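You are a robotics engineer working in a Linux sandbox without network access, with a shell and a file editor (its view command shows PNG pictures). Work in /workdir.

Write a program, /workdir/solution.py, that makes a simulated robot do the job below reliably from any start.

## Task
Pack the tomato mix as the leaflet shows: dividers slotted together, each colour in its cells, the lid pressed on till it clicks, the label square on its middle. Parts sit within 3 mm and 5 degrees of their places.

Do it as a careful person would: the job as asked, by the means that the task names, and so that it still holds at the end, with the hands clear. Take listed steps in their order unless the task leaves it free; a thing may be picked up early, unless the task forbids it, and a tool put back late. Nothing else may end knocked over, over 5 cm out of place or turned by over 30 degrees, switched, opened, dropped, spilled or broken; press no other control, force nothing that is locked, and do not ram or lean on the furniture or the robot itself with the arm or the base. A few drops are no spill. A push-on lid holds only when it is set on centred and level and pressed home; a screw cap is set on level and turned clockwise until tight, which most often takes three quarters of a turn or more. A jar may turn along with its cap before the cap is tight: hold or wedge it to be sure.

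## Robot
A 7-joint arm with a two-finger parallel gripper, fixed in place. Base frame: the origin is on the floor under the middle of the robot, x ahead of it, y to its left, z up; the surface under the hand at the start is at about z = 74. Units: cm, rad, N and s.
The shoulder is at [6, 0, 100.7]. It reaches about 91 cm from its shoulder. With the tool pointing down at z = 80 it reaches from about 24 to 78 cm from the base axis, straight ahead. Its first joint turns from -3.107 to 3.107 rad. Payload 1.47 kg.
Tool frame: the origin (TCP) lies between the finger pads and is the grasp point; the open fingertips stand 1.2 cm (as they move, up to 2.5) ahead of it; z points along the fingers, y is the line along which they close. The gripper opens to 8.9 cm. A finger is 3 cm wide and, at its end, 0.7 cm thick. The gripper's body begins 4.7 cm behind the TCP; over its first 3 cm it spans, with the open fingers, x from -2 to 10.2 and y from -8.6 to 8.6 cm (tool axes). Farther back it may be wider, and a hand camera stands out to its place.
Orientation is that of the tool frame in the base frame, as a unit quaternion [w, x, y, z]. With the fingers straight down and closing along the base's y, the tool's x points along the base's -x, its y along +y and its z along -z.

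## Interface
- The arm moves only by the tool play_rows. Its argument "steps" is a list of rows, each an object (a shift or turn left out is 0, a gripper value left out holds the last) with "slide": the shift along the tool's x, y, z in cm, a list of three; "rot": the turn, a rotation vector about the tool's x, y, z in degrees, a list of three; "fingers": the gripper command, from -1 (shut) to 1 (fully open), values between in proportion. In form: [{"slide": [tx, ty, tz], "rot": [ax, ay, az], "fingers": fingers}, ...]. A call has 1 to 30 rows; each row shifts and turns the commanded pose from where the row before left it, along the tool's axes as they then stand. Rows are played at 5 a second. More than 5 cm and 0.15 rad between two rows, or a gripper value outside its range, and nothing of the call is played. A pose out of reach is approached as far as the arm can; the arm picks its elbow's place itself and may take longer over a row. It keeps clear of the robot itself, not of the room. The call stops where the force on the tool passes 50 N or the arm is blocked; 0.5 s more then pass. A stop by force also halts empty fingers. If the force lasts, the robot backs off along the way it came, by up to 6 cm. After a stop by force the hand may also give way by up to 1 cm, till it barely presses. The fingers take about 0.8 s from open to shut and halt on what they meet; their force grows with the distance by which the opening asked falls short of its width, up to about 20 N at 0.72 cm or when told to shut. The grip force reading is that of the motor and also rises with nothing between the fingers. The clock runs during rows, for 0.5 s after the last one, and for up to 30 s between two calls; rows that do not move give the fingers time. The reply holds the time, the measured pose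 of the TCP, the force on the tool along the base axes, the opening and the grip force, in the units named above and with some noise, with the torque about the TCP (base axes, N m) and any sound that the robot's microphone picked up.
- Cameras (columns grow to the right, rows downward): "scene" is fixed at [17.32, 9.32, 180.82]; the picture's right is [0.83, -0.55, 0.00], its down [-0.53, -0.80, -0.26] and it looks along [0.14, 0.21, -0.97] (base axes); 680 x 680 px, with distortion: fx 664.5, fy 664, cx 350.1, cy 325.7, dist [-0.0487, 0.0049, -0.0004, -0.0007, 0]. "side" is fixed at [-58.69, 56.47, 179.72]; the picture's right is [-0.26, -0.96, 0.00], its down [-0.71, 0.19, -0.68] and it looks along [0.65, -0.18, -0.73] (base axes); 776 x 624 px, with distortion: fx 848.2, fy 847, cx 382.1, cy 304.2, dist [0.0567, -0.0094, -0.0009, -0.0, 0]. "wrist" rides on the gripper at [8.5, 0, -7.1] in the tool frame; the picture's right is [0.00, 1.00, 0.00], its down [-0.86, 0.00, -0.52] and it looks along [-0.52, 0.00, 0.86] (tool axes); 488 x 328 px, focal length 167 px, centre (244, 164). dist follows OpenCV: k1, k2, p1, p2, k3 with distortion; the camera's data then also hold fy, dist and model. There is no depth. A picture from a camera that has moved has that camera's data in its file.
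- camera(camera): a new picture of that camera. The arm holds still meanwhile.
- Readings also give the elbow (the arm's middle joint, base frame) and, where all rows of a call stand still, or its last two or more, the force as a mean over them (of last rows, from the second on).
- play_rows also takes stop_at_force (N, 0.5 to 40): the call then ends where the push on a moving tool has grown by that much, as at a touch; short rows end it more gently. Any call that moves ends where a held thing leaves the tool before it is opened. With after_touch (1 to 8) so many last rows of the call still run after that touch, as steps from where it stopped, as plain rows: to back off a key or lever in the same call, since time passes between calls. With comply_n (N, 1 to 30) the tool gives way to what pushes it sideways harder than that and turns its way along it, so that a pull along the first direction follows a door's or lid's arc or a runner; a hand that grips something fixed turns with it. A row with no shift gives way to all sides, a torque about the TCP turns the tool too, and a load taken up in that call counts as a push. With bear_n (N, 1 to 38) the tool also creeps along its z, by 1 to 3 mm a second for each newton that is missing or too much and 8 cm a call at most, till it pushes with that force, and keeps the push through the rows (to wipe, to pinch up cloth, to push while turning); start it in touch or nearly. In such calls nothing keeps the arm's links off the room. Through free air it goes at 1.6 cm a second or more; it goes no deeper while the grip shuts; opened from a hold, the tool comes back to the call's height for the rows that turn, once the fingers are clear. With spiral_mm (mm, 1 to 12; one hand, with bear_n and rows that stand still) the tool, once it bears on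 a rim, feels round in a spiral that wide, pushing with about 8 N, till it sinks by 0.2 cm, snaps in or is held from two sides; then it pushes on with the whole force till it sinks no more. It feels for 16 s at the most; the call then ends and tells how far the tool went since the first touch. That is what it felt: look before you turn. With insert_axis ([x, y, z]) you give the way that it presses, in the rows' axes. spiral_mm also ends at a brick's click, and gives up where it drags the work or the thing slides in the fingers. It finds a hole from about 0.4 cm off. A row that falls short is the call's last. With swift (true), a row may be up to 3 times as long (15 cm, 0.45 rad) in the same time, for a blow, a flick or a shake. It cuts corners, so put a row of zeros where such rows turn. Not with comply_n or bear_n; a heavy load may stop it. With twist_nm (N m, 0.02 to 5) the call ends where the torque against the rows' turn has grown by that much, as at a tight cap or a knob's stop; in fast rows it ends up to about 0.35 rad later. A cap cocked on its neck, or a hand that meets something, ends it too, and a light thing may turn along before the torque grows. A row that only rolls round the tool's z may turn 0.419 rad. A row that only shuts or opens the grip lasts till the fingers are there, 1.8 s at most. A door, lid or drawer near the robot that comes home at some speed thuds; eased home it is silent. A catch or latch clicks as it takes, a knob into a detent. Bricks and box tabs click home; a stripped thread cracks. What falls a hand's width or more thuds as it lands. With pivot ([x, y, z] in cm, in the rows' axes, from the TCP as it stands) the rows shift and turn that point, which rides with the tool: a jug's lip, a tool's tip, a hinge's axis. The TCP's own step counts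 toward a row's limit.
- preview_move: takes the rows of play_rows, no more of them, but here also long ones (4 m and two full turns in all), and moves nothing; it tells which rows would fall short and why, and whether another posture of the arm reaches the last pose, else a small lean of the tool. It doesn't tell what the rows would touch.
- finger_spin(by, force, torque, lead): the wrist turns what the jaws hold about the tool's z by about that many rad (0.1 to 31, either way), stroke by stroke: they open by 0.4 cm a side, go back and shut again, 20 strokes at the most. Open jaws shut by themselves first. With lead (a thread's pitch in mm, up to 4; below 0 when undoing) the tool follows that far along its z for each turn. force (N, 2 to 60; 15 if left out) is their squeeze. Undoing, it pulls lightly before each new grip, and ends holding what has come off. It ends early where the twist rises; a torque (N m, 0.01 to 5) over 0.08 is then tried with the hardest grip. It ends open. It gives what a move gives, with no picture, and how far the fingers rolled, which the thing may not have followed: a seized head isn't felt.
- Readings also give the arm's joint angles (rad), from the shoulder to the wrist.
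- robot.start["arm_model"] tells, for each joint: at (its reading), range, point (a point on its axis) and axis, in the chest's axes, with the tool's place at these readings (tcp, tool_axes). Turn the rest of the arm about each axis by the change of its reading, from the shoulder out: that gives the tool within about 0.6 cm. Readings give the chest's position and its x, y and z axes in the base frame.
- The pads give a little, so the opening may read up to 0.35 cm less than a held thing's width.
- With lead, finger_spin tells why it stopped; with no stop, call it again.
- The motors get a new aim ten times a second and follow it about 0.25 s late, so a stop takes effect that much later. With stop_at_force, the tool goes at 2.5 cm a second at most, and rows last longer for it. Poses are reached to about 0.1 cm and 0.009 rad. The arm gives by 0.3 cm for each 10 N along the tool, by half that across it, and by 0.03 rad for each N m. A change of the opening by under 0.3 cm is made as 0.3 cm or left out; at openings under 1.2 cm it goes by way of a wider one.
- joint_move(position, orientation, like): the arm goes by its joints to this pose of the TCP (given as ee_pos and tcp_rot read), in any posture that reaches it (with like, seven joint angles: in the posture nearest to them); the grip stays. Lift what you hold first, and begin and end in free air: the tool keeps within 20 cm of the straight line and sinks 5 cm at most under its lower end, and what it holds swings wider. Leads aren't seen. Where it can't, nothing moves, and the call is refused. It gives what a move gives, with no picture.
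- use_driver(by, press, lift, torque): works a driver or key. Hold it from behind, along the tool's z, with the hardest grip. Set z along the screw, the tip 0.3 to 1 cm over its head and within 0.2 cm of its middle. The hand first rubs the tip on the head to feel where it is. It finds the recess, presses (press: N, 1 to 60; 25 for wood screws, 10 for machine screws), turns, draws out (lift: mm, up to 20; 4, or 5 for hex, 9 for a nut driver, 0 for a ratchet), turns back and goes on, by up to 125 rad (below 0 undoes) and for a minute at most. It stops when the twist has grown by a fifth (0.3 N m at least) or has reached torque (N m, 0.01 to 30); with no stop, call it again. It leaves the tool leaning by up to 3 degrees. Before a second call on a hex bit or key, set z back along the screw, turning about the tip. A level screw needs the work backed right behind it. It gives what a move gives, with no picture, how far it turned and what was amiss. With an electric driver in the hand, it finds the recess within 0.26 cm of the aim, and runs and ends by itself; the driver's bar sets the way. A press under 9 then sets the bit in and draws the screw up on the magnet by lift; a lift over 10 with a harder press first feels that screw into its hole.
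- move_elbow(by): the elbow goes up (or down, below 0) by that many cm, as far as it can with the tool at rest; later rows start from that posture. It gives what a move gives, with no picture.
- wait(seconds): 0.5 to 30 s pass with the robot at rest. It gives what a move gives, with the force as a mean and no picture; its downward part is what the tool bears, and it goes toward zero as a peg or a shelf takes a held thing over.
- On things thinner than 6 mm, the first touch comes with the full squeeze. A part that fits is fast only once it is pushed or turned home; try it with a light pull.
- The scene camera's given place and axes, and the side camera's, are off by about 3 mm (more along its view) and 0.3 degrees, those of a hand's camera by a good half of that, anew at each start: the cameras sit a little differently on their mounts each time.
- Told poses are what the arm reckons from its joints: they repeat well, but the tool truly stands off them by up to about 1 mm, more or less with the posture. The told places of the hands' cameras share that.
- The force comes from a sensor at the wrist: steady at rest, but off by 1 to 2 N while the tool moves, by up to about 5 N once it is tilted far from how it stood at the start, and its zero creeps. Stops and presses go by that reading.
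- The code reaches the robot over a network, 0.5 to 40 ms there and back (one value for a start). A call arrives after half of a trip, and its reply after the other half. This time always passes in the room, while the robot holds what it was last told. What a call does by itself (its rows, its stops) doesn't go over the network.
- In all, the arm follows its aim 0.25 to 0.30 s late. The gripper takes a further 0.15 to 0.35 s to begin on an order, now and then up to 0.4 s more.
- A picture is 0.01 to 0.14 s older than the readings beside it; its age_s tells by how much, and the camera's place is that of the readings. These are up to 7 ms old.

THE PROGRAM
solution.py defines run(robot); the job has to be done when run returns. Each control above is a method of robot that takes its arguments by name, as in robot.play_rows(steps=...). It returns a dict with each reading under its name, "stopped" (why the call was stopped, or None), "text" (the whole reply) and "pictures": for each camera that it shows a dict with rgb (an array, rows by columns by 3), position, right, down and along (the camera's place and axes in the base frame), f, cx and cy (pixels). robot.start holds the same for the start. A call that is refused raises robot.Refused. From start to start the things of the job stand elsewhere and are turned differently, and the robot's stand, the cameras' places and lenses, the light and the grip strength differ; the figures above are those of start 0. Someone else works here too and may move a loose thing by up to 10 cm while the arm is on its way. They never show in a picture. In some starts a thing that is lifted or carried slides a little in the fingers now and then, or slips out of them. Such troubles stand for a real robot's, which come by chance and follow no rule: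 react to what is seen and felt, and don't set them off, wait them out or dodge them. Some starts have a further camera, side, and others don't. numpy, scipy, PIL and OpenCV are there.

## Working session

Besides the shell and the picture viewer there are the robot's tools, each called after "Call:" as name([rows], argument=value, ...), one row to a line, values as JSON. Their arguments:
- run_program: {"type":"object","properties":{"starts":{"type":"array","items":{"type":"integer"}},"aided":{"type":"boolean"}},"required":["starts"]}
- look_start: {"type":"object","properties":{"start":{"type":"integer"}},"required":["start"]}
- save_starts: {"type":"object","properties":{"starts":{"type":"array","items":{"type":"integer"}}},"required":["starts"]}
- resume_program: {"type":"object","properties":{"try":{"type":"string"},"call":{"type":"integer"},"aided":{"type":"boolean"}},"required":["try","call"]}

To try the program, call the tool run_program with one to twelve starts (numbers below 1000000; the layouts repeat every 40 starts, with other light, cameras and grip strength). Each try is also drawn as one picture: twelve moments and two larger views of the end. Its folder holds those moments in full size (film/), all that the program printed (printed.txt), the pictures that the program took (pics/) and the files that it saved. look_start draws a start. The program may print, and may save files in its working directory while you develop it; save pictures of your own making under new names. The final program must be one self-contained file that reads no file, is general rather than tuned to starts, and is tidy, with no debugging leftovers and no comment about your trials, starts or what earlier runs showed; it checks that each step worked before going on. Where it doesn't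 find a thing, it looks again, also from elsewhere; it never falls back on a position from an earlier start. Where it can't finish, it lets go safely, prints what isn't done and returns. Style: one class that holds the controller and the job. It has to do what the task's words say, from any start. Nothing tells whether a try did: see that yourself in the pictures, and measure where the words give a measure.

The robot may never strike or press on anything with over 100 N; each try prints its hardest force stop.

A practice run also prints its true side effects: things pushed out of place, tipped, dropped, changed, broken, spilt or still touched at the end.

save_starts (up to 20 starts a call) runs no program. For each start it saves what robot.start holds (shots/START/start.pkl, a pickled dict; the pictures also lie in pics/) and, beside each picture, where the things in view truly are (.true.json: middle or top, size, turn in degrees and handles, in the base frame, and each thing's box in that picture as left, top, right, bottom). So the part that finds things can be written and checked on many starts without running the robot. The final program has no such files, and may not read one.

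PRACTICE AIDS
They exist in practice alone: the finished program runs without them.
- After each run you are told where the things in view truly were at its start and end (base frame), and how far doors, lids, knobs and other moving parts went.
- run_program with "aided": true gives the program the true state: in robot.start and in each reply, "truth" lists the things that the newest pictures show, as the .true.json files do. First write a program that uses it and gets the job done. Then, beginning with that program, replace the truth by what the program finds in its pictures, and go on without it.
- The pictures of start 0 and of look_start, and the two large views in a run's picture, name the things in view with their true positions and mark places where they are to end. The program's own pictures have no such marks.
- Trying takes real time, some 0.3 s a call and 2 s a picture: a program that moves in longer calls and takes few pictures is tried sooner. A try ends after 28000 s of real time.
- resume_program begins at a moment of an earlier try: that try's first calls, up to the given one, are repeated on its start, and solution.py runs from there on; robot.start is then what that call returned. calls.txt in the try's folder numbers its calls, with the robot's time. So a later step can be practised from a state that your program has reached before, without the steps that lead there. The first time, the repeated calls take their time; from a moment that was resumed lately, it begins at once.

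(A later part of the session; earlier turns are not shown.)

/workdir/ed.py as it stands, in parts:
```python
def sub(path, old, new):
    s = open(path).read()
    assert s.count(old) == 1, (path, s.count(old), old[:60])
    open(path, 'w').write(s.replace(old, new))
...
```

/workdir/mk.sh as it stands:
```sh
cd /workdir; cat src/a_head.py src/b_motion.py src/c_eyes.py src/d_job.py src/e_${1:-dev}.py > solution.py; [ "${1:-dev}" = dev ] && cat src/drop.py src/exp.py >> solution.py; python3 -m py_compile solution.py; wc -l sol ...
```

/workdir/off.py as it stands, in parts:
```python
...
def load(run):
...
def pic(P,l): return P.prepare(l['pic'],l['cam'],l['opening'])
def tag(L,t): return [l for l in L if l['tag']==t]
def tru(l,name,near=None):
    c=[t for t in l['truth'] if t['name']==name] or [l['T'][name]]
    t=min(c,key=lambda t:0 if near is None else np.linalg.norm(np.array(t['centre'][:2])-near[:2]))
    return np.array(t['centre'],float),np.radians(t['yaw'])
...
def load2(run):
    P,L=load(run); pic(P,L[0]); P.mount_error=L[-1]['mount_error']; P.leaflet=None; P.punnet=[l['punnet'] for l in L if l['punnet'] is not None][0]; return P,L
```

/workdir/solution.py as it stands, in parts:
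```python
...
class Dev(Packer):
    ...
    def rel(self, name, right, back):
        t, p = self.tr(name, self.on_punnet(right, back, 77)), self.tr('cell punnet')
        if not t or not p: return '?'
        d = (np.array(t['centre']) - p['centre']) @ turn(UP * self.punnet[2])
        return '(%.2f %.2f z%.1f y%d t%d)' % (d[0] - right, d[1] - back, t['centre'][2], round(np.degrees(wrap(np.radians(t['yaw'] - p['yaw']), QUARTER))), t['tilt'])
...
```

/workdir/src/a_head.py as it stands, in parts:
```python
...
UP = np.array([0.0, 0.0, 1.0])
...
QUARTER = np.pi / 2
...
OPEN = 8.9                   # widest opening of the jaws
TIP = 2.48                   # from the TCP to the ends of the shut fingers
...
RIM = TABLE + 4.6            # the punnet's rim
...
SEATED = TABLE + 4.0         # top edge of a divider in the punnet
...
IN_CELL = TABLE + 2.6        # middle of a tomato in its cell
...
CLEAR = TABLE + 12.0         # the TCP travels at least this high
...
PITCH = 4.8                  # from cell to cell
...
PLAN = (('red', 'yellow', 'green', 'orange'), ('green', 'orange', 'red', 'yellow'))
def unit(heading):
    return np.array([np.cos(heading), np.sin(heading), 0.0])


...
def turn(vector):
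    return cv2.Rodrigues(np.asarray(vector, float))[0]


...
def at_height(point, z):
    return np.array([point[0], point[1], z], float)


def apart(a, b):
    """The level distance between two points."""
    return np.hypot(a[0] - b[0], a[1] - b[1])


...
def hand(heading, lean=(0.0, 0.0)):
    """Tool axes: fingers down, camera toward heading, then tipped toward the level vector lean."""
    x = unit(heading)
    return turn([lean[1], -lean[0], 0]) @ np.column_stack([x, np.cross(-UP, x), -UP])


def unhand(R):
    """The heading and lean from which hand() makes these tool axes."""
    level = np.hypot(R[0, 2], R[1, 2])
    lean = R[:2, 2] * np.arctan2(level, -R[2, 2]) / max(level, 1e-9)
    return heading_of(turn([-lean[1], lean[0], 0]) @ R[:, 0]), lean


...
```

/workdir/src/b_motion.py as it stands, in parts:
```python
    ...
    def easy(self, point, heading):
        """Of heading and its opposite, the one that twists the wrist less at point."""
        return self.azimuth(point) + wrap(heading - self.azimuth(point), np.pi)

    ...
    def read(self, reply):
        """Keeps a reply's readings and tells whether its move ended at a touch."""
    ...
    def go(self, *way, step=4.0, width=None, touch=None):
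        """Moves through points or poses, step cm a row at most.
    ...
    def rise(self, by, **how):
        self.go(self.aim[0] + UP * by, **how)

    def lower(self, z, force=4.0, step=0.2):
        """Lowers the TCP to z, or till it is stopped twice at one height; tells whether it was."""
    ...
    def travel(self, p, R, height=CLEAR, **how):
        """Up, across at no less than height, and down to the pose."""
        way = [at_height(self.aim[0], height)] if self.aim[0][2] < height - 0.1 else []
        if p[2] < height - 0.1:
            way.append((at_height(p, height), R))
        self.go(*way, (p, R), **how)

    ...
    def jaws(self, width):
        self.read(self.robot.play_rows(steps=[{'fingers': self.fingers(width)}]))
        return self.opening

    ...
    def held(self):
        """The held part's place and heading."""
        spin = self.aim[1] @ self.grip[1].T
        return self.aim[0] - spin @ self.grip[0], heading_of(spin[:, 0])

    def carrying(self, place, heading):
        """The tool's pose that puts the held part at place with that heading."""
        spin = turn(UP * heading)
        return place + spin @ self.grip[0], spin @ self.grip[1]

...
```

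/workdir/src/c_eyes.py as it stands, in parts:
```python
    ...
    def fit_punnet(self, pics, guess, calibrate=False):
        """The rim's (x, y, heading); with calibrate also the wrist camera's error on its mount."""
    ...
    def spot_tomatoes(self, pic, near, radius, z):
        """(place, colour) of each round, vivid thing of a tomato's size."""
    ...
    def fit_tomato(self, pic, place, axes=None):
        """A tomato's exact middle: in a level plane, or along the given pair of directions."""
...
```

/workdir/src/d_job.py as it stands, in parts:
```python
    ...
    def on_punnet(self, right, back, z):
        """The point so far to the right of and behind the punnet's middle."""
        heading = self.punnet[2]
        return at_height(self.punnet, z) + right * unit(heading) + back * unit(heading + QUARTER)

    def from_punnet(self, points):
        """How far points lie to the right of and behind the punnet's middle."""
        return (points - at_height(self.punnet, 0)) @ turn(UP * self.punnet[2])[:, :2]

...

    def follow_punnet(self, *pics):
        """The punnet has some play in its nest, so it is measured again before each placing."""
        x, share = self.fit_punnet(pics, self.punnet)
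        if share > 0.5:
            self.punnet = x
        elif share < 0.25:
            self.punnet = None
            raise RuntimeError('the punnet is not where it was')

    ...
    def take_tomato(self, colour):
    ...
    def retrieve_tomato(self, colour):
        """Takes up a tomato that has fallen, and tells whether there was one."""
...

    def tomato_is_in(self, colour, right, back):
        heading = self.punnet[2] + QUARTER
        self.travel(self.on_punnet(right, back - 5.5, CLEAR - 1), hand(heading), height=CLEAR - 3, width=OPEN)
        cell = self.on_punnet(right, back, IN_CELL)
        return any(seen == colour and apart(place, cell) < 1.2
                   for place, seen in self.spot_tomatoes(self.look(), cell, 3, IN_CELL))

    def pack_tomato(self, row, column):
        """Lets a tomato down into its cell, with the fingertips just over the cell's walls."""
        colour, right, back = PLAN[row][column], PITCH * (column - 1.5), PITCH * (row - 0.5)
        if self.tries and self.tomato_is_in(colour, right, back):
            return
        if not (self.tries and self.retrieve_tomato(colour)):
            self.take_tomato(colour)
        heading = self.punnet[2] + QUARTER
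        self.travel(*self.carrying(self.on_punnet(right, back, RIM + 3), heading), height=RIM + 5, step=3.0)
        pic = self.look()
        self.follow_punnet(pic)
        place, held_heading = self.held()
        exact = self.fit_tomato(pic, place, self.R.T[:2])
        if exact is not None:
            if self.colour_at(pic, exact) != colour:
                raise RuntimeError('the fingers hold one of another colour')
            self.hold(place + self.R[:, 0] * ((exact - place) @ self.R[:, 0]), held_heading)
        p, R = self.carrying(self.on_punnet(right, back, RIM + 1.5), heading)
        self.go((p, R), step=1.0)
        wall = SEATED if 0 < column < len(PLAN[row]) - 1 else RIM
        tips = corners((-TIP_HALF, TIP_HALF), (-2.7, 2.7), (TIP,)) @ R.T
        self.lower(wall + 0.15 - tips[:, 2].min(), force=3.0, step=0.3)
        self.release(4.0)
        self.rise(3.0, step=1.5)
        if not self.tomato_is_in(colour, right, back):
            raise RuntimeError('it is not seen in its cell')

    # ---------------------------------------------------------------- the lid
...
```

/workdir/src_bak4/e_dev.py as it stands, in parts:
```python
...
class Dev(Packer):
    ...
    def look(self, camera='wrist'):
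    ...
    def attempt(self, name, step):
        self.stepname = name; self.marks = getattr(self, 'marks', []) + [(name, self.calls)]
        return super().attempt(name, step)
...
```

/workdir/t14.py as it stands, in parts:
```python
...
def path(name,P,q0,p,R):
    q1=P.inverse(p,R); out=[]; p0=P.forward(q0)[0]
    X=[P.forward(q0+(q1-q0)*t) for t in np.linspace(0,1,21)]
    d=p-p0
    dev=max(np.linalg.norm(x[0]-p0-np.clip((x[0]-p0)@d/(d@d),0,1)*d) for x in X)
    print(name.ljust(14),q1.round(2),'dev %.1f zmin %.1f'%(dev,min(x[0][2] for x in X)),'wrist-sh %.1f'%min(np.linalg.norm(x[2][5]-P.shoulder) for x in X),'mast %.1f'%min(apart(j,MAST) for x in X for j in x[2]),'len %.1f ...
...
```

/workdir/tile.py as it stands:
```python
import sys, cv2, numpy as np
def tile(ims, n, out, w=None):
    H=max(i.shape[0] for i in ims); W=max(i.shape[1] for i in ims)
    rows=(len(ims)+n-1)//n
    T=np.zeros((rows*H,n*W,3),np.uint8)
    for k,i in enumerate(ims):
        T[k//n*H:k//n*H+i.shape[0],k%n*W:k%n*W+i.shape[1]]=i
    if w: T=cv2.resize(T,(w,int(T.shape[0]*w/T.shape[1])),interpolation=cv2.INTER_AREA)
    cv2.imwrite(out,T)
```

```bash
cd /workdir; cat src/e_dev.py; cat off.py; sed -n 1,30p runs/065_start67/printed.txt | cut -c1-200
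```

```text
import pickle, sys, traceback
class Dev(Packer):
    def __init__(self, robot):
        self.log = []; self.T = {}; self.seen = []; self.t = 0; self.stepname = ''
        if robot.start['t'] > 5:
            run, call = RESUME; L = pickle.load(open(f'/workdir/runs/{run}/log.pkl', 'rb')); here = robot.start
            super().__init__(SimpleNamespace(start=pickle.load(open(f'/workdir/shots/{run.split("start")[1]}/start.pkl', 'rb')))); self.robot = robot
            self.read(here); self.aim = (self.p, self.R); self.calls = call
            for l in L[:2]: self.prepare(l['pic'], l['cam'], l['opening'])
            l = [l for l in L if l['call'] <= call + 1][-1]; self.punnet, self.mount_error, self.grip = l['punnet'], l['mount_error'], l['grip']; self.taken_at = l.get('taken_at'); self.lid_rest = l.get('lid_rest'); self.trail = l.get('trail', []); self.slot = l.get('slot'); self.seated = l.get('seated', []); self.leaflet = self.spot_leaflet(self.prepare(L[1]['pic'], 'scene', 0))
            for k in L:
                if k['call'] <= call + 1:
                    for t in k['truth']: self.T[t['name']] = t
            self.log = L[:2]
        else: super().__init__(robot); self.calls = 0
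    def read(self, reply):
        self.force = reply.get('ft_force'); self.t = reply['t']; self.squeeze = reply['gripper_force']; self.calls = getattr(self, 'calls', -1) + 1
        if reply.get('heard'): print('   heard', reply['heard'], 'call', self.calls)
        return super().read(reply)
    def look(self, camera='wrist'):
        was = self.aim
        self.read(self.robot.wait(seconds=0.5)); self.aim = (self.p, self.R)
        r = self.robot.camera(camera=camera); self.calls += 1; tag = sys._getframe(1).f_code.co_name
        self.seen = r.get('truth', [])
        self.log.append(dict(tag=tag, step=self.stepname, cam=camera, pic=r['pictures'][camera], truth=self.seen, p=self.p, R=self.R, aim=was, opening=self.opening, call=self.calls,
                             lid_rest=self.lid_rest, trail=list(self.trail), slot=self.slot, seated=list(self.seated), punnet=self.punnet, mount_error=self.mount_error, grip=self.grip, taken_at=self.taken_at))
        for t in self.seen: self.T[t['name']] = t
        return self.prepare(r['pictures'][camera], camera, self.opening)
    def tr(self, name, near=None):
        c = [t for t in self.seen if name in t['name'] and 'rack' not in t['name'] and 'disp' not in t['name']] or [t for n, t in self.T.items() if name == n]
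        return min(c, key=lambda t: 0 if near is None else np.linalg.norm(np.array(t['centre']) - near)) if c else None
    def rel(self, name, right, back):
        t, p = self.tr(name, self.on_punnet(right, back, 77)), self.tr('cell punnet')
        if not t or not p: return '?'
        d = (np.array(t['centre']) - p['centre']) @ turn(UP * self.punnet[2])
        return '(%.2f %.2f z%.1f y%d t%d)' % (d[0] - right, d[1] - back, t['centre'][2], round(np.degrees(wrap(np.radians(t['yaw'] - p['yaw']), QUARTER))), t['tilt'])
    def lower(self, z, force=4.0, step=0.2):
        hit = super().lower(z, force, step); tag = sys._getframe(1).f_code.co_name
        if hit and tag in ('set_divider', 'insert_divider', 'feel'): print(' T%.2f' % (self.held()[0][2] if self.grip else self.p[2] - TIP), end='')
        elif hit and tag != 'stick_label': print('  ', tag, 'touch', round(self.p[2] - z, 2), end='')
        return hit
    def check_held_divider(self, pic, length):
        a = self.held(); super().check_held_divider(pic, length); self.show('divider', a, 1.5)
    def check_held_lid(self, pic):
        a = self.held(); r = super().check_held_lid(pic); self.show('lid', a, -1.05); return r
    def show(self, name, a, dz):
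        b = self.held(); t = self.tr(name, b[0])
        if t: print('   held corr %.2f err' % ((b[0] - a[0]) @ unit(a[1])), ((b[0] - UP * dz - t['centre']) @ turn(UP * b[1])).round(2), 'tilt', t['tilt'], end='')
    def set_divider(self, length, right):
        super().set_divider(length, right); print('  =>', self.rel('long divider' if length == LONG else 'short divider', right, 0))
    def pinch(self, p, R, width, closings, holds):
        super().pinch(p, R, width, closings, holds)
        if closings: print(' %.0fN' % self.squeeze + (' o%.2f' % self.opening) * (closings > 4), end='')
    def pack_tomato(self, row, column):
        super().pack_tomato(row, column); print('', self.rel('cocktail tomato', PITCH * (column - 1.5), PITCH * (row - .5)), end="\n" * (column + row == 4))
    def lid_grip(self, place, heading, tilt):
        r = super().lid_grip(place, heading, tilt); print('   lid r %.0f lean %.0f w %.1f' % (apart(place, self.shoulder), np.degrees(np.linalg.norm(unhand(r[1])[1])), r[2]), r[3], end=''); return r
    def label_grip(self, hinge, heading):
        r = super().label_grip(hinge, heading); t = self.tr('tomato label')
        print('\n   label skew %.0f pitch %.0f' % (np.degrees(wrap(heading_of(r[1][:, 2]) - heading)), np.degrees(np.arcsin(-r[1][2, 2]))), r[3].round(1), t and ((hinge + HINGE * unit(heading) - t['centre']) @ turn(UP * (heading - QUARTER))).round(2), end=''); return r
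    def fit_bent_label(self, pic):
        x = super().fit_bent_label(pic); y = self.fit_punnet([pic], self.punnet)[0]; t = self.tr('tomato label'); p = self.tr('cell punnet')
        print(' bent', x if x is None else x.round(2), 'true', t and self.from_punnet(np.array(t['centre'])).round(2), 'punnet', self.from_punnet(at_height(y, 0)).round(2), 'true', self.from_punnet(np.array(p['centre'])).round(2), end=''); return x
    def label_on_lid(self):
        f = super().label_on_lid(); print(' seen', f and self.from_punnet(f[0]).round(2), end=''); self.pl(); return f
    def pl(self):
        print('  => label', self.rel('tomato label', 0, 0), 'lid', self.rel('domed lid', 0, 0))
    def attempt(self, name, step):
        self.stepname = name; self.marks = getattr(self, 'marks', []) + [(name, self.calls)]
        return super().attempt(name, step)
    def let_go(self):
        print('   MISHAP at call', self.calls, 'log', len(self.log), self.p.round(1), self.q.round(1)); super().let_go()


def run(robot):
    j = Dev(robot)
    try: experiment(j) if robot.start['t'] > 5 or RESUME is None else j.run()
    except Exception: print(traceback.format_exc())
    print('t', j.t, 'calls', j.calls, [c for _, c in getattr(j, 'marks', [])])
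    pickle.dump(j.log, open('log.pkl', 'wb'))
    print(' ' * 2000)
import sys,glob,pickle,time,numpy as np,cv2
from tile import tile
src=''.join(open(f'src/{n}.py').read() for n in('a_head','b_motion','c_eyes','d_job'))+'''
    def __init__(self): pass
    @staticmethod
    def tip(w): return np.interp(w, [3.6, 4.5, 5.3, 6.7, 8.9], [2.48, 2.37, 2.28, 1.97, 1.28])
'''
exec(src)
def load(run):
    L=pickle.load(open((glob.glob(f'runs/{run}') or sorted(glob.glob(f'runs/{run}*')))[-1]+'/log.pkl','rb'))
    P=Packer(); P.random=np.random.default_rng(0); P.gains={}; P.mount_error=np.zeros(6)
    W=[l for l in L if l['cam']=='wrist']
    P.mount=np.median([l['R'].T@(np.array(l['pic']['position'])-l['p']) for l in W],0)
    P.mount_axes=Rotation.from_matrix([np.array([l['pic'][k] for k in('right','down','along')])@l['R'] for l in W]).mean().as_matrix()
    c=[l for l in L if l['cam']=='scene'][0]['pic']; o,a=np.array(c['position']),np.array(c['along']); P.centre=o+a*(74-o[2])/a[2]
    T={}
    for l in L:
        for t in l['truth']: T.setdefault(t['name'],t)
        l['T']=dict(T); T={**T,**{t['name']:t for t in l['truth']}}; l['T']=T
    return P,L
def pic(P,l): return P.prepare(l['pic'],l['cam'],l['opening'])
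def tag(L,t): return [l for l in L if l['tag']==t]
def tru(l,name,near=None):
    c=[t for t in l['truth'] if t['name']==name] or [l['T'][name]]
    t=min(c,key=lambda t:0 if near is None else np.linalg.norm(np.array(t['centre'][:2])-near[:2]))
    return np.array(t['centre'],float),np.radians(t['yaw'])
def err(f,t,per=np.pi):
    if f is None: return 'None'
    d=(np.r_[f[0][:2],0]-np.r_[t[0][:2],0]); return '(%.2f %.2f %.1f%s)'%(d@unit(t[1]),d@unit(t[1]+np.pi/2),np.degrees(wrap(f[1]-t[1],per)),' v%.2f'%f[2] if len(f)>2 else '')
def calib(P,L):
    pic(P,tag(L,'over')[0]); V=tag(L,'punnet')[:4]; t=tru(V[0],'cell punnet')
    x,sh=P.fit_punnet([pic(P,l) for l in V],t[0]+[.3,.2,0],t[1]+.02,True); P.mount_error=x[3:]; return x,sh,t
def load2(run):
    P,L=load(run); pic(P,L[0]); P.mount_error=L[-1]['mount_error']; P.leaflet=None; P.punnet=[l['punnet'] for l in L if l['punnet'] is not None][0]; return P,L
   held corr -0.01 err [ 0.03  0.02 -0.03] tilt 0 T77.97 T77.95  => (0.00 0.00 z76.5 y0 t0)
   held corr 0.02 err [ 0.05  0.08 -0.05] tilt 0 T78.98 T77.96  => (-0.08 0.06 z76.5 y0 t0)
   held corr 0.03 err [ 0.08  0.05 -0.06] tilt 0 T78.99 T77.95  => (0.07 -0.07 z76.5 y0 t0)
   held corr 0.02 err [ 0.01  0.06 -0.06] tilt 0 T78.97 T77.97  => (0.01 0.02 z76.5 y0 t0)
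 6N (0.06 -0.09 z76.6 y-37 t0) 5N (0.08 0.06 z76.6 y17 t0) 8N (-0.06 -0.07 z76.6 y-23 t0) 6N (-0.03 -0.14 z76.6 y19 t0) 8N (-0.02 -0.02 z76.6 y-44 t0) 8N (0.06 -0.08 z76.6 y12 t0) 7N (-0.03 -0.11 z76.
   lid r 74 lean 10 w 6.8 True 6N o4.61   held corr 0.00 err [0.01 0.03 0.04] tilt 0   held corr 0.00 err [-0.04  0.02 -0.04] tilt 0 T77.97   heard snap call 277

   label skew 0 pitch 20 [ 1.4  0.6  0.4  1.9 -2.   0.9  0.8] [0.   0.01 0.1 ] bent [0.07 0.21] true [0.1  0.57] punnet [-0.01  0.07] true [ 0.04 -0.07] seen [0.12 0.17]  => label (0.14 0.14 z80.0 y0 
The tomato mix is packed.
t 450.7 calls 332 [0, 43, 67, 91, 115, 133, 151, 169, 187, 205, 223, 241, 259, 279]
                                                                                                                                                                                                        
```

```bash
cd /workdir; cat > tstat.py <<'E'
import sys,glob,re,numpy as np
A=[];N=[]
for pre in sys.argv[1:]:
  for d in sorted(glob.glob(f'runs/{pre}*')):
    s=open(d+'/printed.txt').read()
    m=re.findall(r'\((-?\d\.\d\d) (-?\d\.\d\d) z76\.[67] y-?\d+ t\d+\)',s)
    if len(m)==8: A.append(np.array(m,float)); N.append(d[5:])
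    else: print(d,len(m))
A=np.array(A); np.set_printoptions(precision=2,suppress=True,linewidth=150)
print(len(A)); print('mean right',A[...,0].mean(0)); print('sd   right',A[...,0].std(0)); print('mean back ',A[...,1].mean(0)); print('sd   back ',A[...,1].std(0))
r=np.hypot(A[...,0],A[...,1]); print('max',r.max(0),'>0.25',(r>.25).sum(),'>0.3',(r>.3).sum())
print('per-start mean sd',A.mean(1).std(0),'within sd',(A-A.mean(1,keepdims=True)).std((0,1)))
E
python3 tstat.py 064 065; python3 - <<'E'
import json
t=json.load(open('/workdir/shots/0/pics/000_scene.true.json')) if __import__('os').path.exists('/workdir/shots/0/pics/000_scene.true.json') else None
print(str(t)[:1500])
E
ls shots/0 shots/0/pics
```

```text
24
mean right [ 0.06  0.04 -0.01 -0.    0.08  0.07 -0.01 -0.  ]
sd   right [0.08 0.07 0.08 0.08 0.08 0.08 0.07 0.11]
mean back  [-0.06 -0.01 -0.06 -0.08 -0.08 -0.04 -0.03 -0.11]
sd   back  [0.09 0.07 0.08 0.06 0.09 0.09 0.1  0.11]
max [0.28 0.23 0.21 0.25 0.36 0.3  0.22 0.39] >0.25 11 >0.3 4
per-start mean sd [0.05 0.04] within sd [0.07 0.08]
{'time_s': 0.0, 'things': [{'name': 'long divider', 'centre': [56.3, 10.7, 76.1], 'size': [19.0, 0.2, 3.0], 'yaw': -56.0, 'tilt': 0, 'foot_top_z': [74.6, 77.6], 'box': [488, 333, 604, 381]}, {'name': 'short divider', 'centre': [46.3, 4.0, 76.1], 'size': [9.3, 0.2, 3.0], 'yaw': -56.0, 'tilt': 0, 'foot_top_z': [74.6, 77.6], 'box': [491, 412, 551, 438]}, {'name': 'short divider', 'centre': [49.7, 6.3, 76.1], 'size': [9.3, 0.2, 3.0], 'yaw': -56.0, 'tilt': 0, 'foot_top_z': [74.6, 77.6], 'box': [500, 389, 559, 415]}, {'name': 'short divider', 'centre': [53.0, 8.5, 76.1], 'size': [9.3, 0.2, 3.0], 'yaw': -56.0, 'tilt': 0, 'foot_top_z': [74.6, 77.6], 'box': [509, 366, 567, 392]}, {'name': 'cocktail tomato', 'centre': [20.3, 42.6, 76.0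], 'size': [3.6, 3.4, 3.2], 'yaw': -126.0, 'tilt': 0, 'foot_top_z': [74.4, 77.6], 'box': [242, 307, 262, 328]}, {'name': 'cocktail tomato', 'centre': [22.9, 57.6, 76.0], 'size': [3.6, 3.4, 3.2], 'yaw': -79.0, 'tilt': 0, 'foot_top_z': [74.4, 77.6], 'box': [210, 229, 230, 249]}, {'name': 'cocktail tomato', 'centre': [10.8, 41.2, 76.0], 'size': [3.6, 3.4, 3.2], 'yaw': -32.0, 'tilt': 0, 'foot_top_z': [74.4, 77.6], 'box': [197, 345, 218, 366]}, {'name': 'cocktail tomato', 'centre': [24.3, 48.1, 76.0], 'size': [3.6, 3.4, 3.2], 'yaw': 15.0, 'tilt': 0, 'foot_top_z': [74.4, 77.6], 'box': [246, 268, 267, 289]}, {'name': 'cocktail tomato', 'centre': [28.4, 53.6, 76.0], 'size': [3.6, 3.4, 3.2], 'yaw': 62.0, 'tilt': 0, 'foot_top_z': [74.4, 77.6], 'box': [249, 230, 270
shots/0:
pics
start.pkl

shots/0/pics:
000_scene.json
000_scene.png
000_scene.true.json
000_side.json
000_side.png
000_side.true.json
000_wrist.json
000_wrist.png
000_wrist.true.json
```

```bash
cd /workdir; cat > t_tom.py <<'E'
from off import *
np.set_printoptions(precision=2,suppress=True,linewidth=150)
rows=[]
for d in sorted(glob.glob('runs/064*')+glob.glob('runs/065*')):
    P,L=load2(d[5:])
    H=tag(L,'pack_tomato'); I=tag(L,'tomato_is_in')
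    if len(H)!=8 or len(I)!=8: print(d,len(H),len(I)); continue
    for k,(h,i) in enumerate(zip(H,I)):
        right,back=PITCH*(k%4-1.5),PITCH*(k//4-.5)
        P.punnet=i['punnet']; M=turn(UP*P.punnet[2])
        P.grip=h['grip']; P.aim=(h['p'],h['R']); place,_=P.held(); ph=pic(P,h)
        ex=P.fit_tomato(ph,place,h['R'].T[:2]); t=tru(h,'cocktail tomato',place)[0]
        t=min([x for x in h['truth'] if x['name']=='cocktail tomato'],key=lambda x:np.linalg.norm(x['centre']-place)); ty=t['yaw']; t=np.array(t['centre'])
        est=place if ex is None else place+h['R'][:,0]*((ex-place)@h['R'][:,0])
        hold=(t-est)@M; raw=(t-place)@M
        pt=tru(i,'cell punnet')[0]; pe=P.from_punnet(pt)
        cell=P.on_punnet(right,back,IN_CELL); te=tru(i,'cocktail tomato',cell)[0]
        fin=((te-pt)@M)[:2]-[right,back]
        pi=pic(P,i); f=P.fit_tomato(pi,cell); x,sh=P.fit_punnet([pi],P.punnet)
        P.punnet=x if sh>.5 else P.punnet
        seen=[np.nan]*2 if f is None else P.from_punnet(f)-[right,back]
        rows.append([k,*hold,*raw[:2],*pe,*fin,*seen,sh,np.degrees(np.linalg.norm(unhand(h['R'])[1]))])
R=np.array(rows); np.save('/tmp/tom.npy',R)
hold,raw,pe,fin,seen=R[:,1:3],R[:,4:6],R[:,6:8],R[:,8:10],R[:,10:12]
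def s(n,a): print(n,'mean',np.nanmean(a,0),'sd',np.nanstd(a,0),'max',np.nanmax(np.abs(a),0))
s('hold',R[:,1:4]); s('raw',raw); s('punnet true-est',pe); s('final',fin); s('drop',fin+pe-hold); s('seen-true',seen-fin); print('nan',np.isnan(seen[:,0]).sum(),'share',np.percentile(R[:,12],[0,10,50]))
for k in range(8): m=R[:,0]==k; print(k,'drop',(fin+pe-hold)[m].mean(0),(fin+pe-hold)[m].std(0),'hold',hold[m].mean(0),hold[m].std(0),'seen',np.nanmean((seen-fin)[m],0),np.nanstd((seen-fin)[m],0))
print(R[np.hypot(*fin.T)>.25])
E
python3 t_tom.py
```

```text
hold mean [-0.    0.04  0.02] sd [0.05 0.1  0.05] max [0.16 0.34 0.15]
raw mean [-0.    0.03] sd [0.05 0.08] max [0.16 0.23]
punnet true-est mean [-0.02  0.1 ] sd [0.09 0.08] max [0.23 0.25]
final mean [ 0.03 -0.06] sd [0.09 0.09] max [0.28 0.36]
drop mean [ 0.01 -0.  ] sd [0.07 0.05] max [0.22 0.14]
seen-true mean [-0.01 -0.06] sd [0.06 0.06] max [0.24 0.23]
nan 0 share [0.69 0.88 0.98]
0 drop [-0.01  0.01] [0.06 0.06] hold [-0. -0.] [0.06 0.08] seen [-0.01 -0.07] [0.05 0.06]
1 drop [0.01 0.01] [0.06 0.05] hold [-0.    0.05] [0.04 0.08] seen [-0.   -0.05] [0.04 0.05]
2 drop [ 0.01 -0.02] [0.06 0.05] hold [0.   0.02] [0.04 0.1 ] seen [ 0.04 -0.02] [0.05 0.05]
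3 drop [0.02 0.02] [0.07 0.04] hold [-0.01 -0.03] [0.05 0.08] seen [-0.01 -0.05] [0.06 0.05]
4 drop [-0.    0.02] [0.07 0.05] hold [-0.    0.03] [0.05 0.07] seen [-0.05 -0.05] [0.06 0.07]
5 drop [ 0.02 -0.01] [0.08 0.07] hold [0.  0.1] [0.05 0.09] seen [-0.07 -0.08] [0.05 0.05]
6 drop [ 0.01 -0.02] [0.07 0.05] hold [-0.    0.11] [0.04 0.11] seen [ 0.01 -0.09] [0.06 0.05]
7 drop [ 0.04 -0.02] [0.07 0.04] hold [-0.01  0.04] [0.05 0.12] seen [-0.02 -0.06] [0.06 0.06]
[[ 7.   -0.   -0.13 -0.07 -0.   -0.09  0.06  0.14 -0.08 -0.27 -0.02 -0.27  1.    0.  ]
 [ 0.    0.01  0.03  0.03  0.01  0.06 -0.23  0.1   0.28 -0.04  0.2  -0.12  0.99  0.  ]
 [ 5.   -0.01  0.   -0.01 -0.01  0.08 -0.2   0.12  0.2  -0.22  0.03 -0.29  0.96  0.26]
 [ 0.   -0.08  0.03 -0.04 -0.08  0.1  -0.18  0.18  0.19 -0.19  0.06 -0.25  1.    0.26]
 [ 4.   -0.09 -0.03 -0.01 -0.09 -0.03 -0.14  0.21  0.14 -0.24  0.01 -0.18  1.    0.26]
 [ 7.    0.13 -0.01  0.02  0.13 -0.    0.17  0.24 -0.08 -0.29 -0.08 -0.29  0.99  0.23]
 [ 7.    0.02 -0.02 -0.02  0.02  0.04  0.11  0.22 -0.1  -0.23 -0.01 -0.15  1.   10.01]
 [ 7.   -0.02 -0.25 -0.08 -0.02 -0.16  0.13  0.1  -0.15 -0.36 -0.17 -0.44  1.   10.04]
 [ 4.    0.03 -0.11 -0.02  0.03 -0.02 -0.12  0.08  0.22 -0.28 -0.02 -0.38  1.    9.82]
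 [ 7.    0.08 -0.21 -0.08  0.08 -0.02 -0.04  0.01  0.24 -0.27  0.1  -0.33  0.97 15.22]]
```

```bash
cd /workdir; cat > t_tom2.py <<'E'
from off import *
np.set_printoptions(precision=3,suppress=True,linewidth=150)
rows=[]
for d in sorted(glob.glob('runs/064*')+glob.glob('runs/065*')):
    P,L=load2(d[5:])
    H=tag(L,'pack_tomato'); I=tag(L,'tomato_is_in'); D=tag(L,'divider_is_in')
    P.punnet=H[0]['punnet']; prev=H[0]['punnet']; first=prev
    for k,(h,i) in enumerate(zip(H,I)):
        right,back=PITCH*(k%4-1.5),PITCH*(k//4-.5)
        P.punnet=i['punnet']; M=turn(UP*P.punnet[2])
        P.grip=h['grip']; P.aim=(h['p'],h['R']); place,_=P.held(); ph=pic(P,h)
        ex=P.fit_tomato(ph,place,h['R'].T[:2])
        corr=0 if ex is None else (ex-place)@h['R'][:,0]
        pt=tru(i,'cell punnet')[0]
        cell=P.on_punnet(right,back,IN_CELL); te=tru(i,'cocktail tomato',cell)[0]
        fin=((te-pt)@M)[:2]-[right,back]
        def cellof(x): 
            return ((at_height(x,0)+right*unit(x[2])+back*unit(x[2]+QUARTER)-at_height(cell,0))@M)[:2]
        pi=pic(P,i); x,sh=P.fit_punnet([pi],P.punnet); both=P.fit_punnet([pi,ph],P.punnet)[0]
        rows.append([k,*fin,corr,*cellof(prev),*cellof(x),*cellof(both),*cellof(first),np.degrees(np.linalg.norm(unhand(h['R'])[1]))])
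        prev=x
R=np.array(rows); np.save('/tmp/tom2.npy',R)
fin,corr=R[:,1:3],R[:,3]
def s(n,a):
    m=a.mean(0); r=np.hypot(*(a-m).T); print('%-22s'%n,'mean',m,'sd',a.std(0),'centred max %.2f'%r.max(),'>.22',(r>.22).sum())
print('corr',corr.mean(),corr.std(),np.sort(corr)[[0,1,2,3,-4,-3,-2,-1]])
for w in (1,.5,0):
    f=fin+np.c_[0*corr,(1-w)*corr]; s(f'w{w}',f)
    for n,c in (('prev',4),('isin',6),('both',8),('first',10)):
        s(f'  w{w} {n}',f+R[:,c:c+2]); s(f'  w{w} half {n}',f+.5*R[:,c:c+2])
E
python3 t_tom2.py
```

```text
corr -0.009906817009159 0.08165390315389655 [-0.288 -0.225 -0.195 -0.184  0.135  0.154  0.184  0.198]
w1                     mean [ 0.029 -0.058] sd [0.087 0.093] centred max 0.35 >.22 15
  w1 prev              mean [0.025 0.029] sd [0.088 0.089] centred max 0.36 >.22 11
  w1 half prev         mean [ 0.027 -0.014] sd [0.081 0.086] centred max 0.32 >.22 11
  w1 isin              mean [0.025 0.022] sd [0.085 0.088] centred max 0.33 >.22 10
  w1 half isin         mean [ 0.027 -0.018] sd [0.085 0.087] centred max 0.31 >.22 10
  w1 both              mean [0.027 0.018] sd [0.085 0.088] centred max 0.33 >.22 10
  w1 half both         mean [ 0.028 -0.02 ] sd [0.085 0.088] centred max 0.31 >.22 11
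  w1 first             mean [-0.011  0.066] sd [0.084 0.09 ] centred max 0.32 >.22 7
  w1 half first        mean [0.009 0.004] sd [0.081 0.086] centred max 0.31 >.22 9
w0.5                   mean [ 0.029 -0.063] sd [0.087 0.086] centred max 0.30 >.22 9
  w0.5 prev            mean [0.025 0.024] sd [0.088 0.08 ] centred max 0.28 >.22 8
  w0.5 half prev       mean [ 0.027 -0.019] sd [0.081 0.078] centred max 0.27 >.22 5
  w0.5 isin            mean [0.025 0.017] sd [0.085 0.08 ] centred max 0.27 >.22 7
  w0.5 half isin       mean [ 0.027 -0.023] sd [0.085 0.079] centred max 0.27 >.22 8
  w0.5 both            mean [0.027 0.013] sd [0.085 0.081] centred max 0.27 >.22 8
  w0.5 half both       mean [ 0.028 -0.025] sd [0.085 0.08 ] centred max 0.27 >.22 8
  w0.5 first           mean [-0.011  0.061] sd [0.084 0.073] centred max 0.26 >.22 5
  w0.5 half first      mean [ 0.009 -0.001] sd [0.081 0.073] centred max 0.24 >.22 5
w0                     mean [ 0.029 -0.068] sd [0.087 0.097] centred max 0.28 >.22 13
  w0 prev              mean [0.025 0.019] sd [0.088 0.091] centred max 0.31 >.22 6
  w0 half prev         mean [ 0.027 -0.024] sd [0.081 0.089] centred max 0.28 >.22 8
  w0 isin              mean [0.025 0.012] sd [0.085 0.092] centred max 0.29 >.22 7
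  w0 half isin         mean [ 0.027 -0.028] sd [0.085 0.091] centred max 0.28 >.22 8
  w0 both              mean [0.027 0.008] sd [0.085 0.093] centred max 0.29 >.22 8
  w0 half both         mean [ 0.028 -0.03 ] sd [0.085 0.092] centred max 0.28 >.22 10
  w0 first             mean [-0.011  0.056] sd [0.084 0.076] centred max 0.24 >.22 3
  w0 half first        mean [ 0.009 -0.006] sd [0.081 0.081] centred max 0.26 >.22 3
```

```bash
cd /workdir; python3 - <<'E'
import numpy as np
np.set_printoptions(precision=3,suppress=True,linewidth=150)
R=np.load('/tmp/tom2.npy').reshape(-1,8,13)
fin,corr,first=R[...,1:3],R[...,3],R[...,10:12]
# 'first' = first estimate minus current oblique estimate
for w in (0.5,0.3):
  for trust in (0,0.1,0.15,0.25,0.5):
    e=np.zeros((len(R),2)); F=[]
    for k in range(8):
        e=e+trust*(-first[:,k]-e)   # filtered estimate relative to first
        F.append(fin[:,k]+np.c_[0*corr[:,k],(1-w)*corr[:,k]]+first[:,k]+e)
    F=np.concatenate(F); r=np.hypot(*F.T); print(w,trust,F.mean(0),F.std(0),'max %.2f'%r.max(),(r>.22).sum())
E
sed -n 1,75p src/drop.py | cut -c1-220 | head -30; grep -n "" runs/065_start67/calls.txt | sed -n 255,262p | cut -c1-150
```

```text
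0.5 0 [-0.011  0.061] [0.084 0.073] max 0.32 4
0.5 0.1 [0.005 0.022] [0.08  0.072] max 0.27 3
0.5 0.15 [0.011 0.007] [0.079 0.073] max 0.27 2
0.5 0.25 [ 0.018 -0.014] [0.078 0.076] max 0.26 3
0.5 0.5 [ 0.026 -0.043] [0.079 0.079] max 0.32 10
0.3 0 [-0.011  0.059] [0.084 0.071] max 0.30 3
0.3 0.1 [0.005 0.02 ] [0.08  0.073] max 0.28 2
0.3 0.15 [0.011 0.005] [0.079 0.075] max 0.27 2
0.3 0.25 [ 0.018 -0.016] [0.078 0.078] max 0.26 4
0.3 0.5 [ 0.026 -0.045] [0.079 0.082] max 0.30 12
def drop_in_carry(j, goal, f, height=CLEAR, step=3.0):
    way = [at_height(j.aim[0], height)] if j.aim[0][2] < height - .1 else []
    poses = [j.aim]
    for g in way + [(at_height(goal[0], max(height, goal[0][2])), goal[1]), goal]:
        poses += j.line(poses[-1], g if isinstance(g, tuple) else (g, poses[-1][1]), step)
    rows = [{'slide': (Ra.T @ (pb - pa)).tolist(), 'rot': np.degrees(turn_of(Ra.T @ Rb)).tolist()} for (pa, Ra), (pb, Rb) in zip(poses, poses[1:])]
    k = max(1, int(round(f * len(rows))))
    rows = rows[:k + 1]; rows[k - 1]['fingers'] = j.fingers(j.opening + 1.2)
    j.read(j.robot.play_rows(steps=rows)); j.aim = (j.p, j.R); j.grip = None; j.trail.append(j.p)
    raise RuntimeError('DROP %.2f at %s' % (f, j.from_punnet(j.p).round(0)))
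def spy_search(j):
    sea = j.search
    def search(spot, elsewhere):
        f = sea(spot, elsewhere); c = [t for l in j.log[-4:] for t in l['truth'] if t['name'] in ('long divider', 'short divider', 'cocktail tomato', 'domed lid')]
        t = f and min(c, key=lambda t: np.linalg.norm(t['centre'] - f[0]))
        print('  found', len(j.log) - 4, f and (np.r_[j.from_punnet(f[0]), f[0][2]].round(1), 'err', (f[0] - t['centre']).round(1), t['tilt'])); return f
    j.search = search
def drop_tomatoes(j, seed, lo=.15, hi=.85, first=0):
    import random; rnd = random.Random(seed); done = set(); take = j.take_tomato; spy_search(j)
    for row in range(2):
        for column in range(4):
            def take_and_drop(colour):
                take(colour)
                if (row, column) not in done:
                    done.add((row, column))
                    drop_in_carry(j, j.carrying(j.on_punnet(PITCH * (column - 1.5), PITCH * (row - .5), RIM + 3), j.punnet[2] + QUARTER), rnd.uniform(lo, hi), RIM + 5)
            j.take_tomato = take_and_drop
            if not j.attempt('x tomato in row %d' % (row + 1), partial(j.pack_tomato, row, column)): return
def drop_on_punnet(j, seed, spots):
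    done = set(); take = j.take_tomato; spy_search(j); spots = iter(spots)
255:255 336.6 s play_rows
256:256 337.8 s play_rows
257:257 339.2 s play_rows
258:258 340.3 s wait
259:259 340.3 s camera
260:260 345.3 s play_rows
261:261 346.3 s wait
262:262 346.3 s camera
```

Call:
save_starts(starts=[67,72])

```text
shots/67: start.pkl, pics/000_scene.true.json, pics/000_wrist.true.json, pics/000_side.true.json
shots/72: start.pkl, pics/000_scene.true.json, pics/000_wrist.true.json, pics/000_side.true.json
```

```bash
cd /workdir; cp -r src src_bak5; cat > src/exp.py <<'E'
RESUME = ("065_start67", 259)
def experiment(j):
    right, back = PITCH * 1.5, PITCH * .5
    def show():
        j.tomato_is_in('yellow', right, back); print('  now', j.rel('cocktail tomato', right, back))
    def centre(twist, shift=(0, 0), depth=0.3, to=2.2):
        cell = j.on_punnet(right + shift[0], back + shift[1], RIM + 0.6 + TIP)
        j.travel(cell, hand(j.easy(cell, j.punnet[2] + twist)), height=RIM + 4, width=3.0)
        print('o', j.jaws(3.0), end='')
        hit = j.lower(SEATED - depth + TIP, force=2.0, step=0.15)
        print(' z %.2f' % (j.p[2] - TIP), hit, end='')
        for w in (2.6, to):
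            j.jaws(w); print(' o%.2f g%.1f' % (j.opening, j.squeeze), np.round(j.force, 1), end='')
        j.jaws(3.0); j.rise(3.0, step=1.0); show()
    show()
    centre(0)
    centre(QUARTER)
    centre(0, depth=0.45, to=2.3)
E
sh mk.sh
```

```text
1780 solution.py
```

Call:
resume_program(try="065_start67", call=259, aided=true)

```text
start 67: the program ran to its end; ended at 388 s after 35 calls; force stops 0; side effects: none; picture: runs/067_start67/film.png
truly, at the start (base frame, cm): long divider middle [53.8, 20.8, 76.1], turned -42.0 degrees; short divider middle [45.9, 11.9, 76.1], turned -42.0 degrees; short divider middle [48.5, 14.8, 76.1], turned -42.0 degrees; short divider middle [51.2, 17.8, 76.1], turned -42.0 degrees; cocktail tomato middle [17.1, 58.8, 76.0], turned -137.0 degrees; cocktail tomato middle [22.5, 73.0, 76.0], turned -90.0 degrees; cocktail tomato middle [7.5, 59.2, 76.0], turned -43.0 degrees; cocktail tomato middle [22.1, 63.4, 76.0], turned 4.0 degrees; cocktail tomato middle [27.1, 68.0, 76.0], turned 51.0 degrees; cocktail tomato middle [12.5, 63.8, 76.0], turned 98.0 degrees; cocktail tomato middle [17.5, 68.4, 76.0], turned 145.0 degrees; cocktail tomato middle [12.1, 54.2, 76.0], turned -168.0 degrees; tomato label middle [7.3, 75.1, 81.0], turned -32.0 degrees; domed lid middle [70.5, 36.8, 75.0], turned -97.0 degrees; pulp tray middle [17.3, 63.6, 74.7], turned -47.0 degrees; narrow label dispenser middle [10.3, 79.9, 77.6], turned -32.0 degrees
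truly, at the end (base frame, cm): long divider middle [34.0, 44.7, 76.5], turned 135.0 degrees; short divider middle [37.4, 41.3, 76.5], turned 45.0 degrees; short divider middle [34.0, 44.7, 76.5], turned 45.0 degrees; short divider middle [30.6, 48.2, 76.5], turned 45.0 degrees; cocktail tomato middle [27.2, 48.0, 76.6], turned -172.0 degrees; cocktail tomato middle [40.6, 41.4, 76.6], turned -125.0 degrees; cocktail tomato middle [30.5, 51.4, 76.6], turned -89.0 degrees; cocktail tomato middle [37.2, 37.8, 76.6], turned -25.0 degrees; cocktail tomato middle [33.8, 41.3, 76.6], turned 22.0 degrees; cocktail tomato middle [34.0, 48.0, 76.6], turned 57.0 degrees; cocktail tomato middle [37.2, 44.7, 76.6], turned 112.0 degrees; cocktail tomato middle [30.7, 44.7, 76.6], turned 152.0 degrees; tomato label middle [7.3, 75.1, 81.0], turned -32.0 degrees; domed lid middle [70.5, 36.8, 75.0], turned -97.0 degrees; cell punnet middle [34.0, 44.7, 76.6], turned -45.0 degrees; divider rack middle [49.9, 16.3, 74.7], turned -42.0 degrees
  now (-0.15 -0.36 z76.6 y9 t0)
o 2.99 z 77.85 False o2.59 g0.0 [-0.8  0.   2.1] o2.27 g1.7 [-0.6  0.2  2.3]  now (-0.22 -0.00 z76.6 y10 t0)
o 3.02   centre touch 0.27 z 77.97 True o2.63 g0.0 [-0.5  0.2 -0.1] o2.23 g0.1 [-0.4  0.2 -0.1]  now (-0.22 -0.00 z76.6 y10 t0)
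o 2.99   centre touch 0.44 z 77.99 True o2.59 g0.0 [-0.4  0.  -0.3] o2.27 g0.1 [-0.5  0.2 -0.1]  now (-0.22 -0.00 z76.6 y10 t0)
t 388.3 calls 294 []
```

```bash
cd /workdir; cat ed.py; python3 - <<'E'
from ed import *
sub(D,'''    def follow_punnet(self, *pics):
        """The punnet has some play in its nest, so it is measured again before each placing."""
        x, share = self.fit_punnet(pics, self.punnet)
        if share > 0.5:
            self.punnet = x
''','''    def follow_punnet(self, *pics, trust=1.0):
        """The punnet has some play in its nest, so it is measured again before each placing.
        A small change is taken over only by the share trust."""
        x, share = self.fit_punnet(pics, self.punnet)
        if share > 0.5:
            self.punnet = x if apart(x, self.punnet) > 0.4 else self.punnet + trust * (x - self.punnet)
''')
sub(D,'''    def tomato_is_in(self, colour, right, back):
        heading = self.punnet[2] + QUARTER
        self.travel(self.on_punnet(right, back - 5.5, CLEAR - 1), hand(heading), height=CLEAR - 3, width=OPEN)
        cell = self.on_punnet(right, back, IN_CELL)
        return any(seen == colour and apart(place, cell) < 1.2
                   for place, seen in self.spot_tomatoes(self.look(), cell, 3, IN_CELL))

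    def pack_tomato(self, row, column):
        """Lets a tomato down into its cell, with the fingertips just over the cell's walls."""
        colour, right, back = PLAN[row][column], PITCH * (column - 1.5), PITCH * (row - 0.5)
        if self.tries and self.tomato_is_in(colour, right, back):
            return
        if not (self.tries and self.retrieve_tomato(colour)):
            self.take_tomato(colour)
        heading = self.punnet[2] + QUARTER
        self.travel(*self.carrying(self.on_punnet(right, back, RIM + 3), heading), height=RIM + 5, step=3.0)
        pic = self.look()
        self.follow_punnet(pic)
''','''    def tomato_in_cell(self, colour, right, back):
        """How far to the right of and behind the cell's middle a tomato of that colour lies, or None."""
        heading = self.punnet[2] + QUARTER
        self.travel(self.on_punnet(right, back - 5.5, CLEAR - 1), hand(heading), height=CLEAR - 3, width=OPEN)
        pic, cell = self.look(), self.on_punnet(right, back, IN_CELL)
        for place, seen in self.spot_tomatoes(pic, cell, 3, IN_CELL):
            if seen == colour and apart(place, cell) < 1.2:
                exact = self.fit_tomato(pic, place)
                return self.from_punnet(place if exact is None else exact) - [right, back]
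        return None

    def centre_tomato(self, right, back, off):
        """Dips the fingertips into the cell on both sides of a tomato and closes them a little."""
        axis = np.argmax(np.abs(off))
        cell, way = self.on_punnet(right, back, SEATED - 0.3 + TIP), self.punnet[2] + QUARTER * axis
        self.travel(cell + 0.15 * np.sign(off[axis]) * unit(way) + 1.2 * UP, hand(self.easy(cell, way + QUARTER)),
                    height=RIM + 4, width=2.6)
        self.jaws(2.6)
        self.lower(cell[2], force=2.0, step=0.15)
        self.go(at_height(cell, self.aim[0][2]), step=0.1)
        self.jaws(2.25)
        self.jaws(2.6)
        self.rise(3.0, step=1.0)

    def lower_tomato(self, colour, right, back):
        """Lets the held tomato down into its cell, with the fingertips just over the cell's walls."""
        heading = self.punnet[2] + QUARTER
        self.travel(*self.carrying(self.on_punnet(right, back, RIM + 3), heading), height=RIM + 5, step=3.0)
        pic = self.look()
        self.follow_punnet(pic, trust=0.15)
''')
sub(D,'''            self.hold(place + self.R[:, 0] * ((exact - place) @ self.R[:, 0]), held_heading)
''','''            slid = (exact - place) @ self.R[:, 0]
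            self.hold(place + self.R[:, 0] * slid * (1.0 if abs(slid) > 0.35 else 0.5), held_heading)
''')
sub(D,"wall = SEATED if 0 < column < len(PLAN[row]) - 1 else RIM","wall = SEATED if abs(right) < PITCH else RIM")
sub(D,'''        if not self.tomato_is_in(colour, right, back):
            raise RuntimeError('it is not seen in its cell')
''','''
    def pack_tomato(self, row, column):
        """Puts a tomato into its cell, and centres it there if it has come to lie aside."""
        colour, right, back = PLAN[row][column], PITCH * (column - 1.5), PITCH * (row - 0.5)
        if not self.tries or self.tomato_in_cell(colour, right, back) is None:
            if not (self.tries and self.retrieve_tomato(colour)):
                self.take_tomato(colour)
            self.lower_tomato(colour, right, back)
        for nudges in range(4):
            off = self.tomato_in_cell(colour, right, back)
            if off is None:
                raise RuntimeError('it is not seen in its cell')
            if np.linalg.norm(off) < 0.23 or nudges == 3:
                return
            self.centre_tomato(right, back, off)
''')
E
python3 - <<'E'
import re
p='/workdir/src/e_dev.py'; s=open(p).read()
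s=s.replace("    def pack_tomato(self","""    def centre_tomato(self, right, back, off):
        print(' NUDGE seen', off.round(2), 'true', self.rel('cocktail tomato', right, back)[:11], end=''); j = self.jaws; g = []
        self.jaws = lambda w: (j(w), g.append((self.squeeze, self.force[2], self.p[2] - TIP)))[0]
        try: super().centre_tomato(right, back, off)
        finally: del self.jaws
        print(' g%.1f f%.1f z%.2f' % (g[1][0], g[1][1] - g[0][1], g[1][2]), end='')
    def pack_tomato(self""")
open(p,'w').write(s)
E
cat > t_tom3.py <<'E'
from off import *
np.set_printoptions(precision=3,suppress=True,linewidth=150)
rows=[]
for d in sorted(glob.glob('runs/064*')+glob.glob('runs/065*')):
    P,L=load2(d[5:])
    H=tag(L,'pack_tomato'); I=tag(L,'tomato_is_in'); est=H[0]['punnet']
    for k,(h,i) in enumerate(zip(H,I)):
        right,back=PITCH*(k%4-1.5),PITCH*(k//4-.5)
        est=est+.15*(i['punnet']-est); P.punnet=est; M=turn(UP*P.punnet[2])
        pt=tru(i,'cell punnet')[0]; cell=P.on_punnet(right,back,IN_CELL); te=tru(i,'cocktail tomato',cell)[0]
        fin=((te-pt)@M)[:2]-[right,back]; pi=pic(P,i)
        pl=min([p for p,c in P.spot_tomatoes(pi,cell,3,IN_CELL)],key=lambda p:apart(p,cell)); f=P.fit_tomato(pi,pl)
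        rows.append([*(P.from_punnet(f)-[right,back]-fin),*(P.from_punnet(pl)-[right,back]-fin)])
R=np.array(rows); print(R.mean(0),R.std(0),np.abs(R).max(0))
E
python3 t_tom3.py
cat > src/exp.py <<'E'
RESUME = ("065_start67", 115)
def experiment(j):
    offs = iter([(.4, 0), (0, .45), (-.35, -.35), (.3, -.4), (-.5, 0), (.35, .35), (0, -.5), (.3, .3)]); low = j.lower_tomato
    def lower(c, right, back):
        o = next(offs); low(c, right + o[0], back + o[1])
    j.lower_tomato = lower
    for row in range(2):
        for column in range(4):
            j.attempt('x tomato in row 1', partial(j.pack_tomato, row, column)); print()
E
sh mk.sh
```

```text
def sub(path, old, new):
    s = open(path).read()
    assert s.count(old) == 1, (path, s.count(old), old[:60])
    open(path, 'w').write(s.replace(old, new))
A, B, C, D, E = ('/workdir/src/%s.py' % n for n in ('a_head', 'b_motion', 'c_eyes', 'd_job', 'e_dev'))
[-0.002 -0.049  0.005 -0.124] [0.063 0.064 0.063 0.086] [0.152 0.236 0.172 0.365]
1804 solution.py
```

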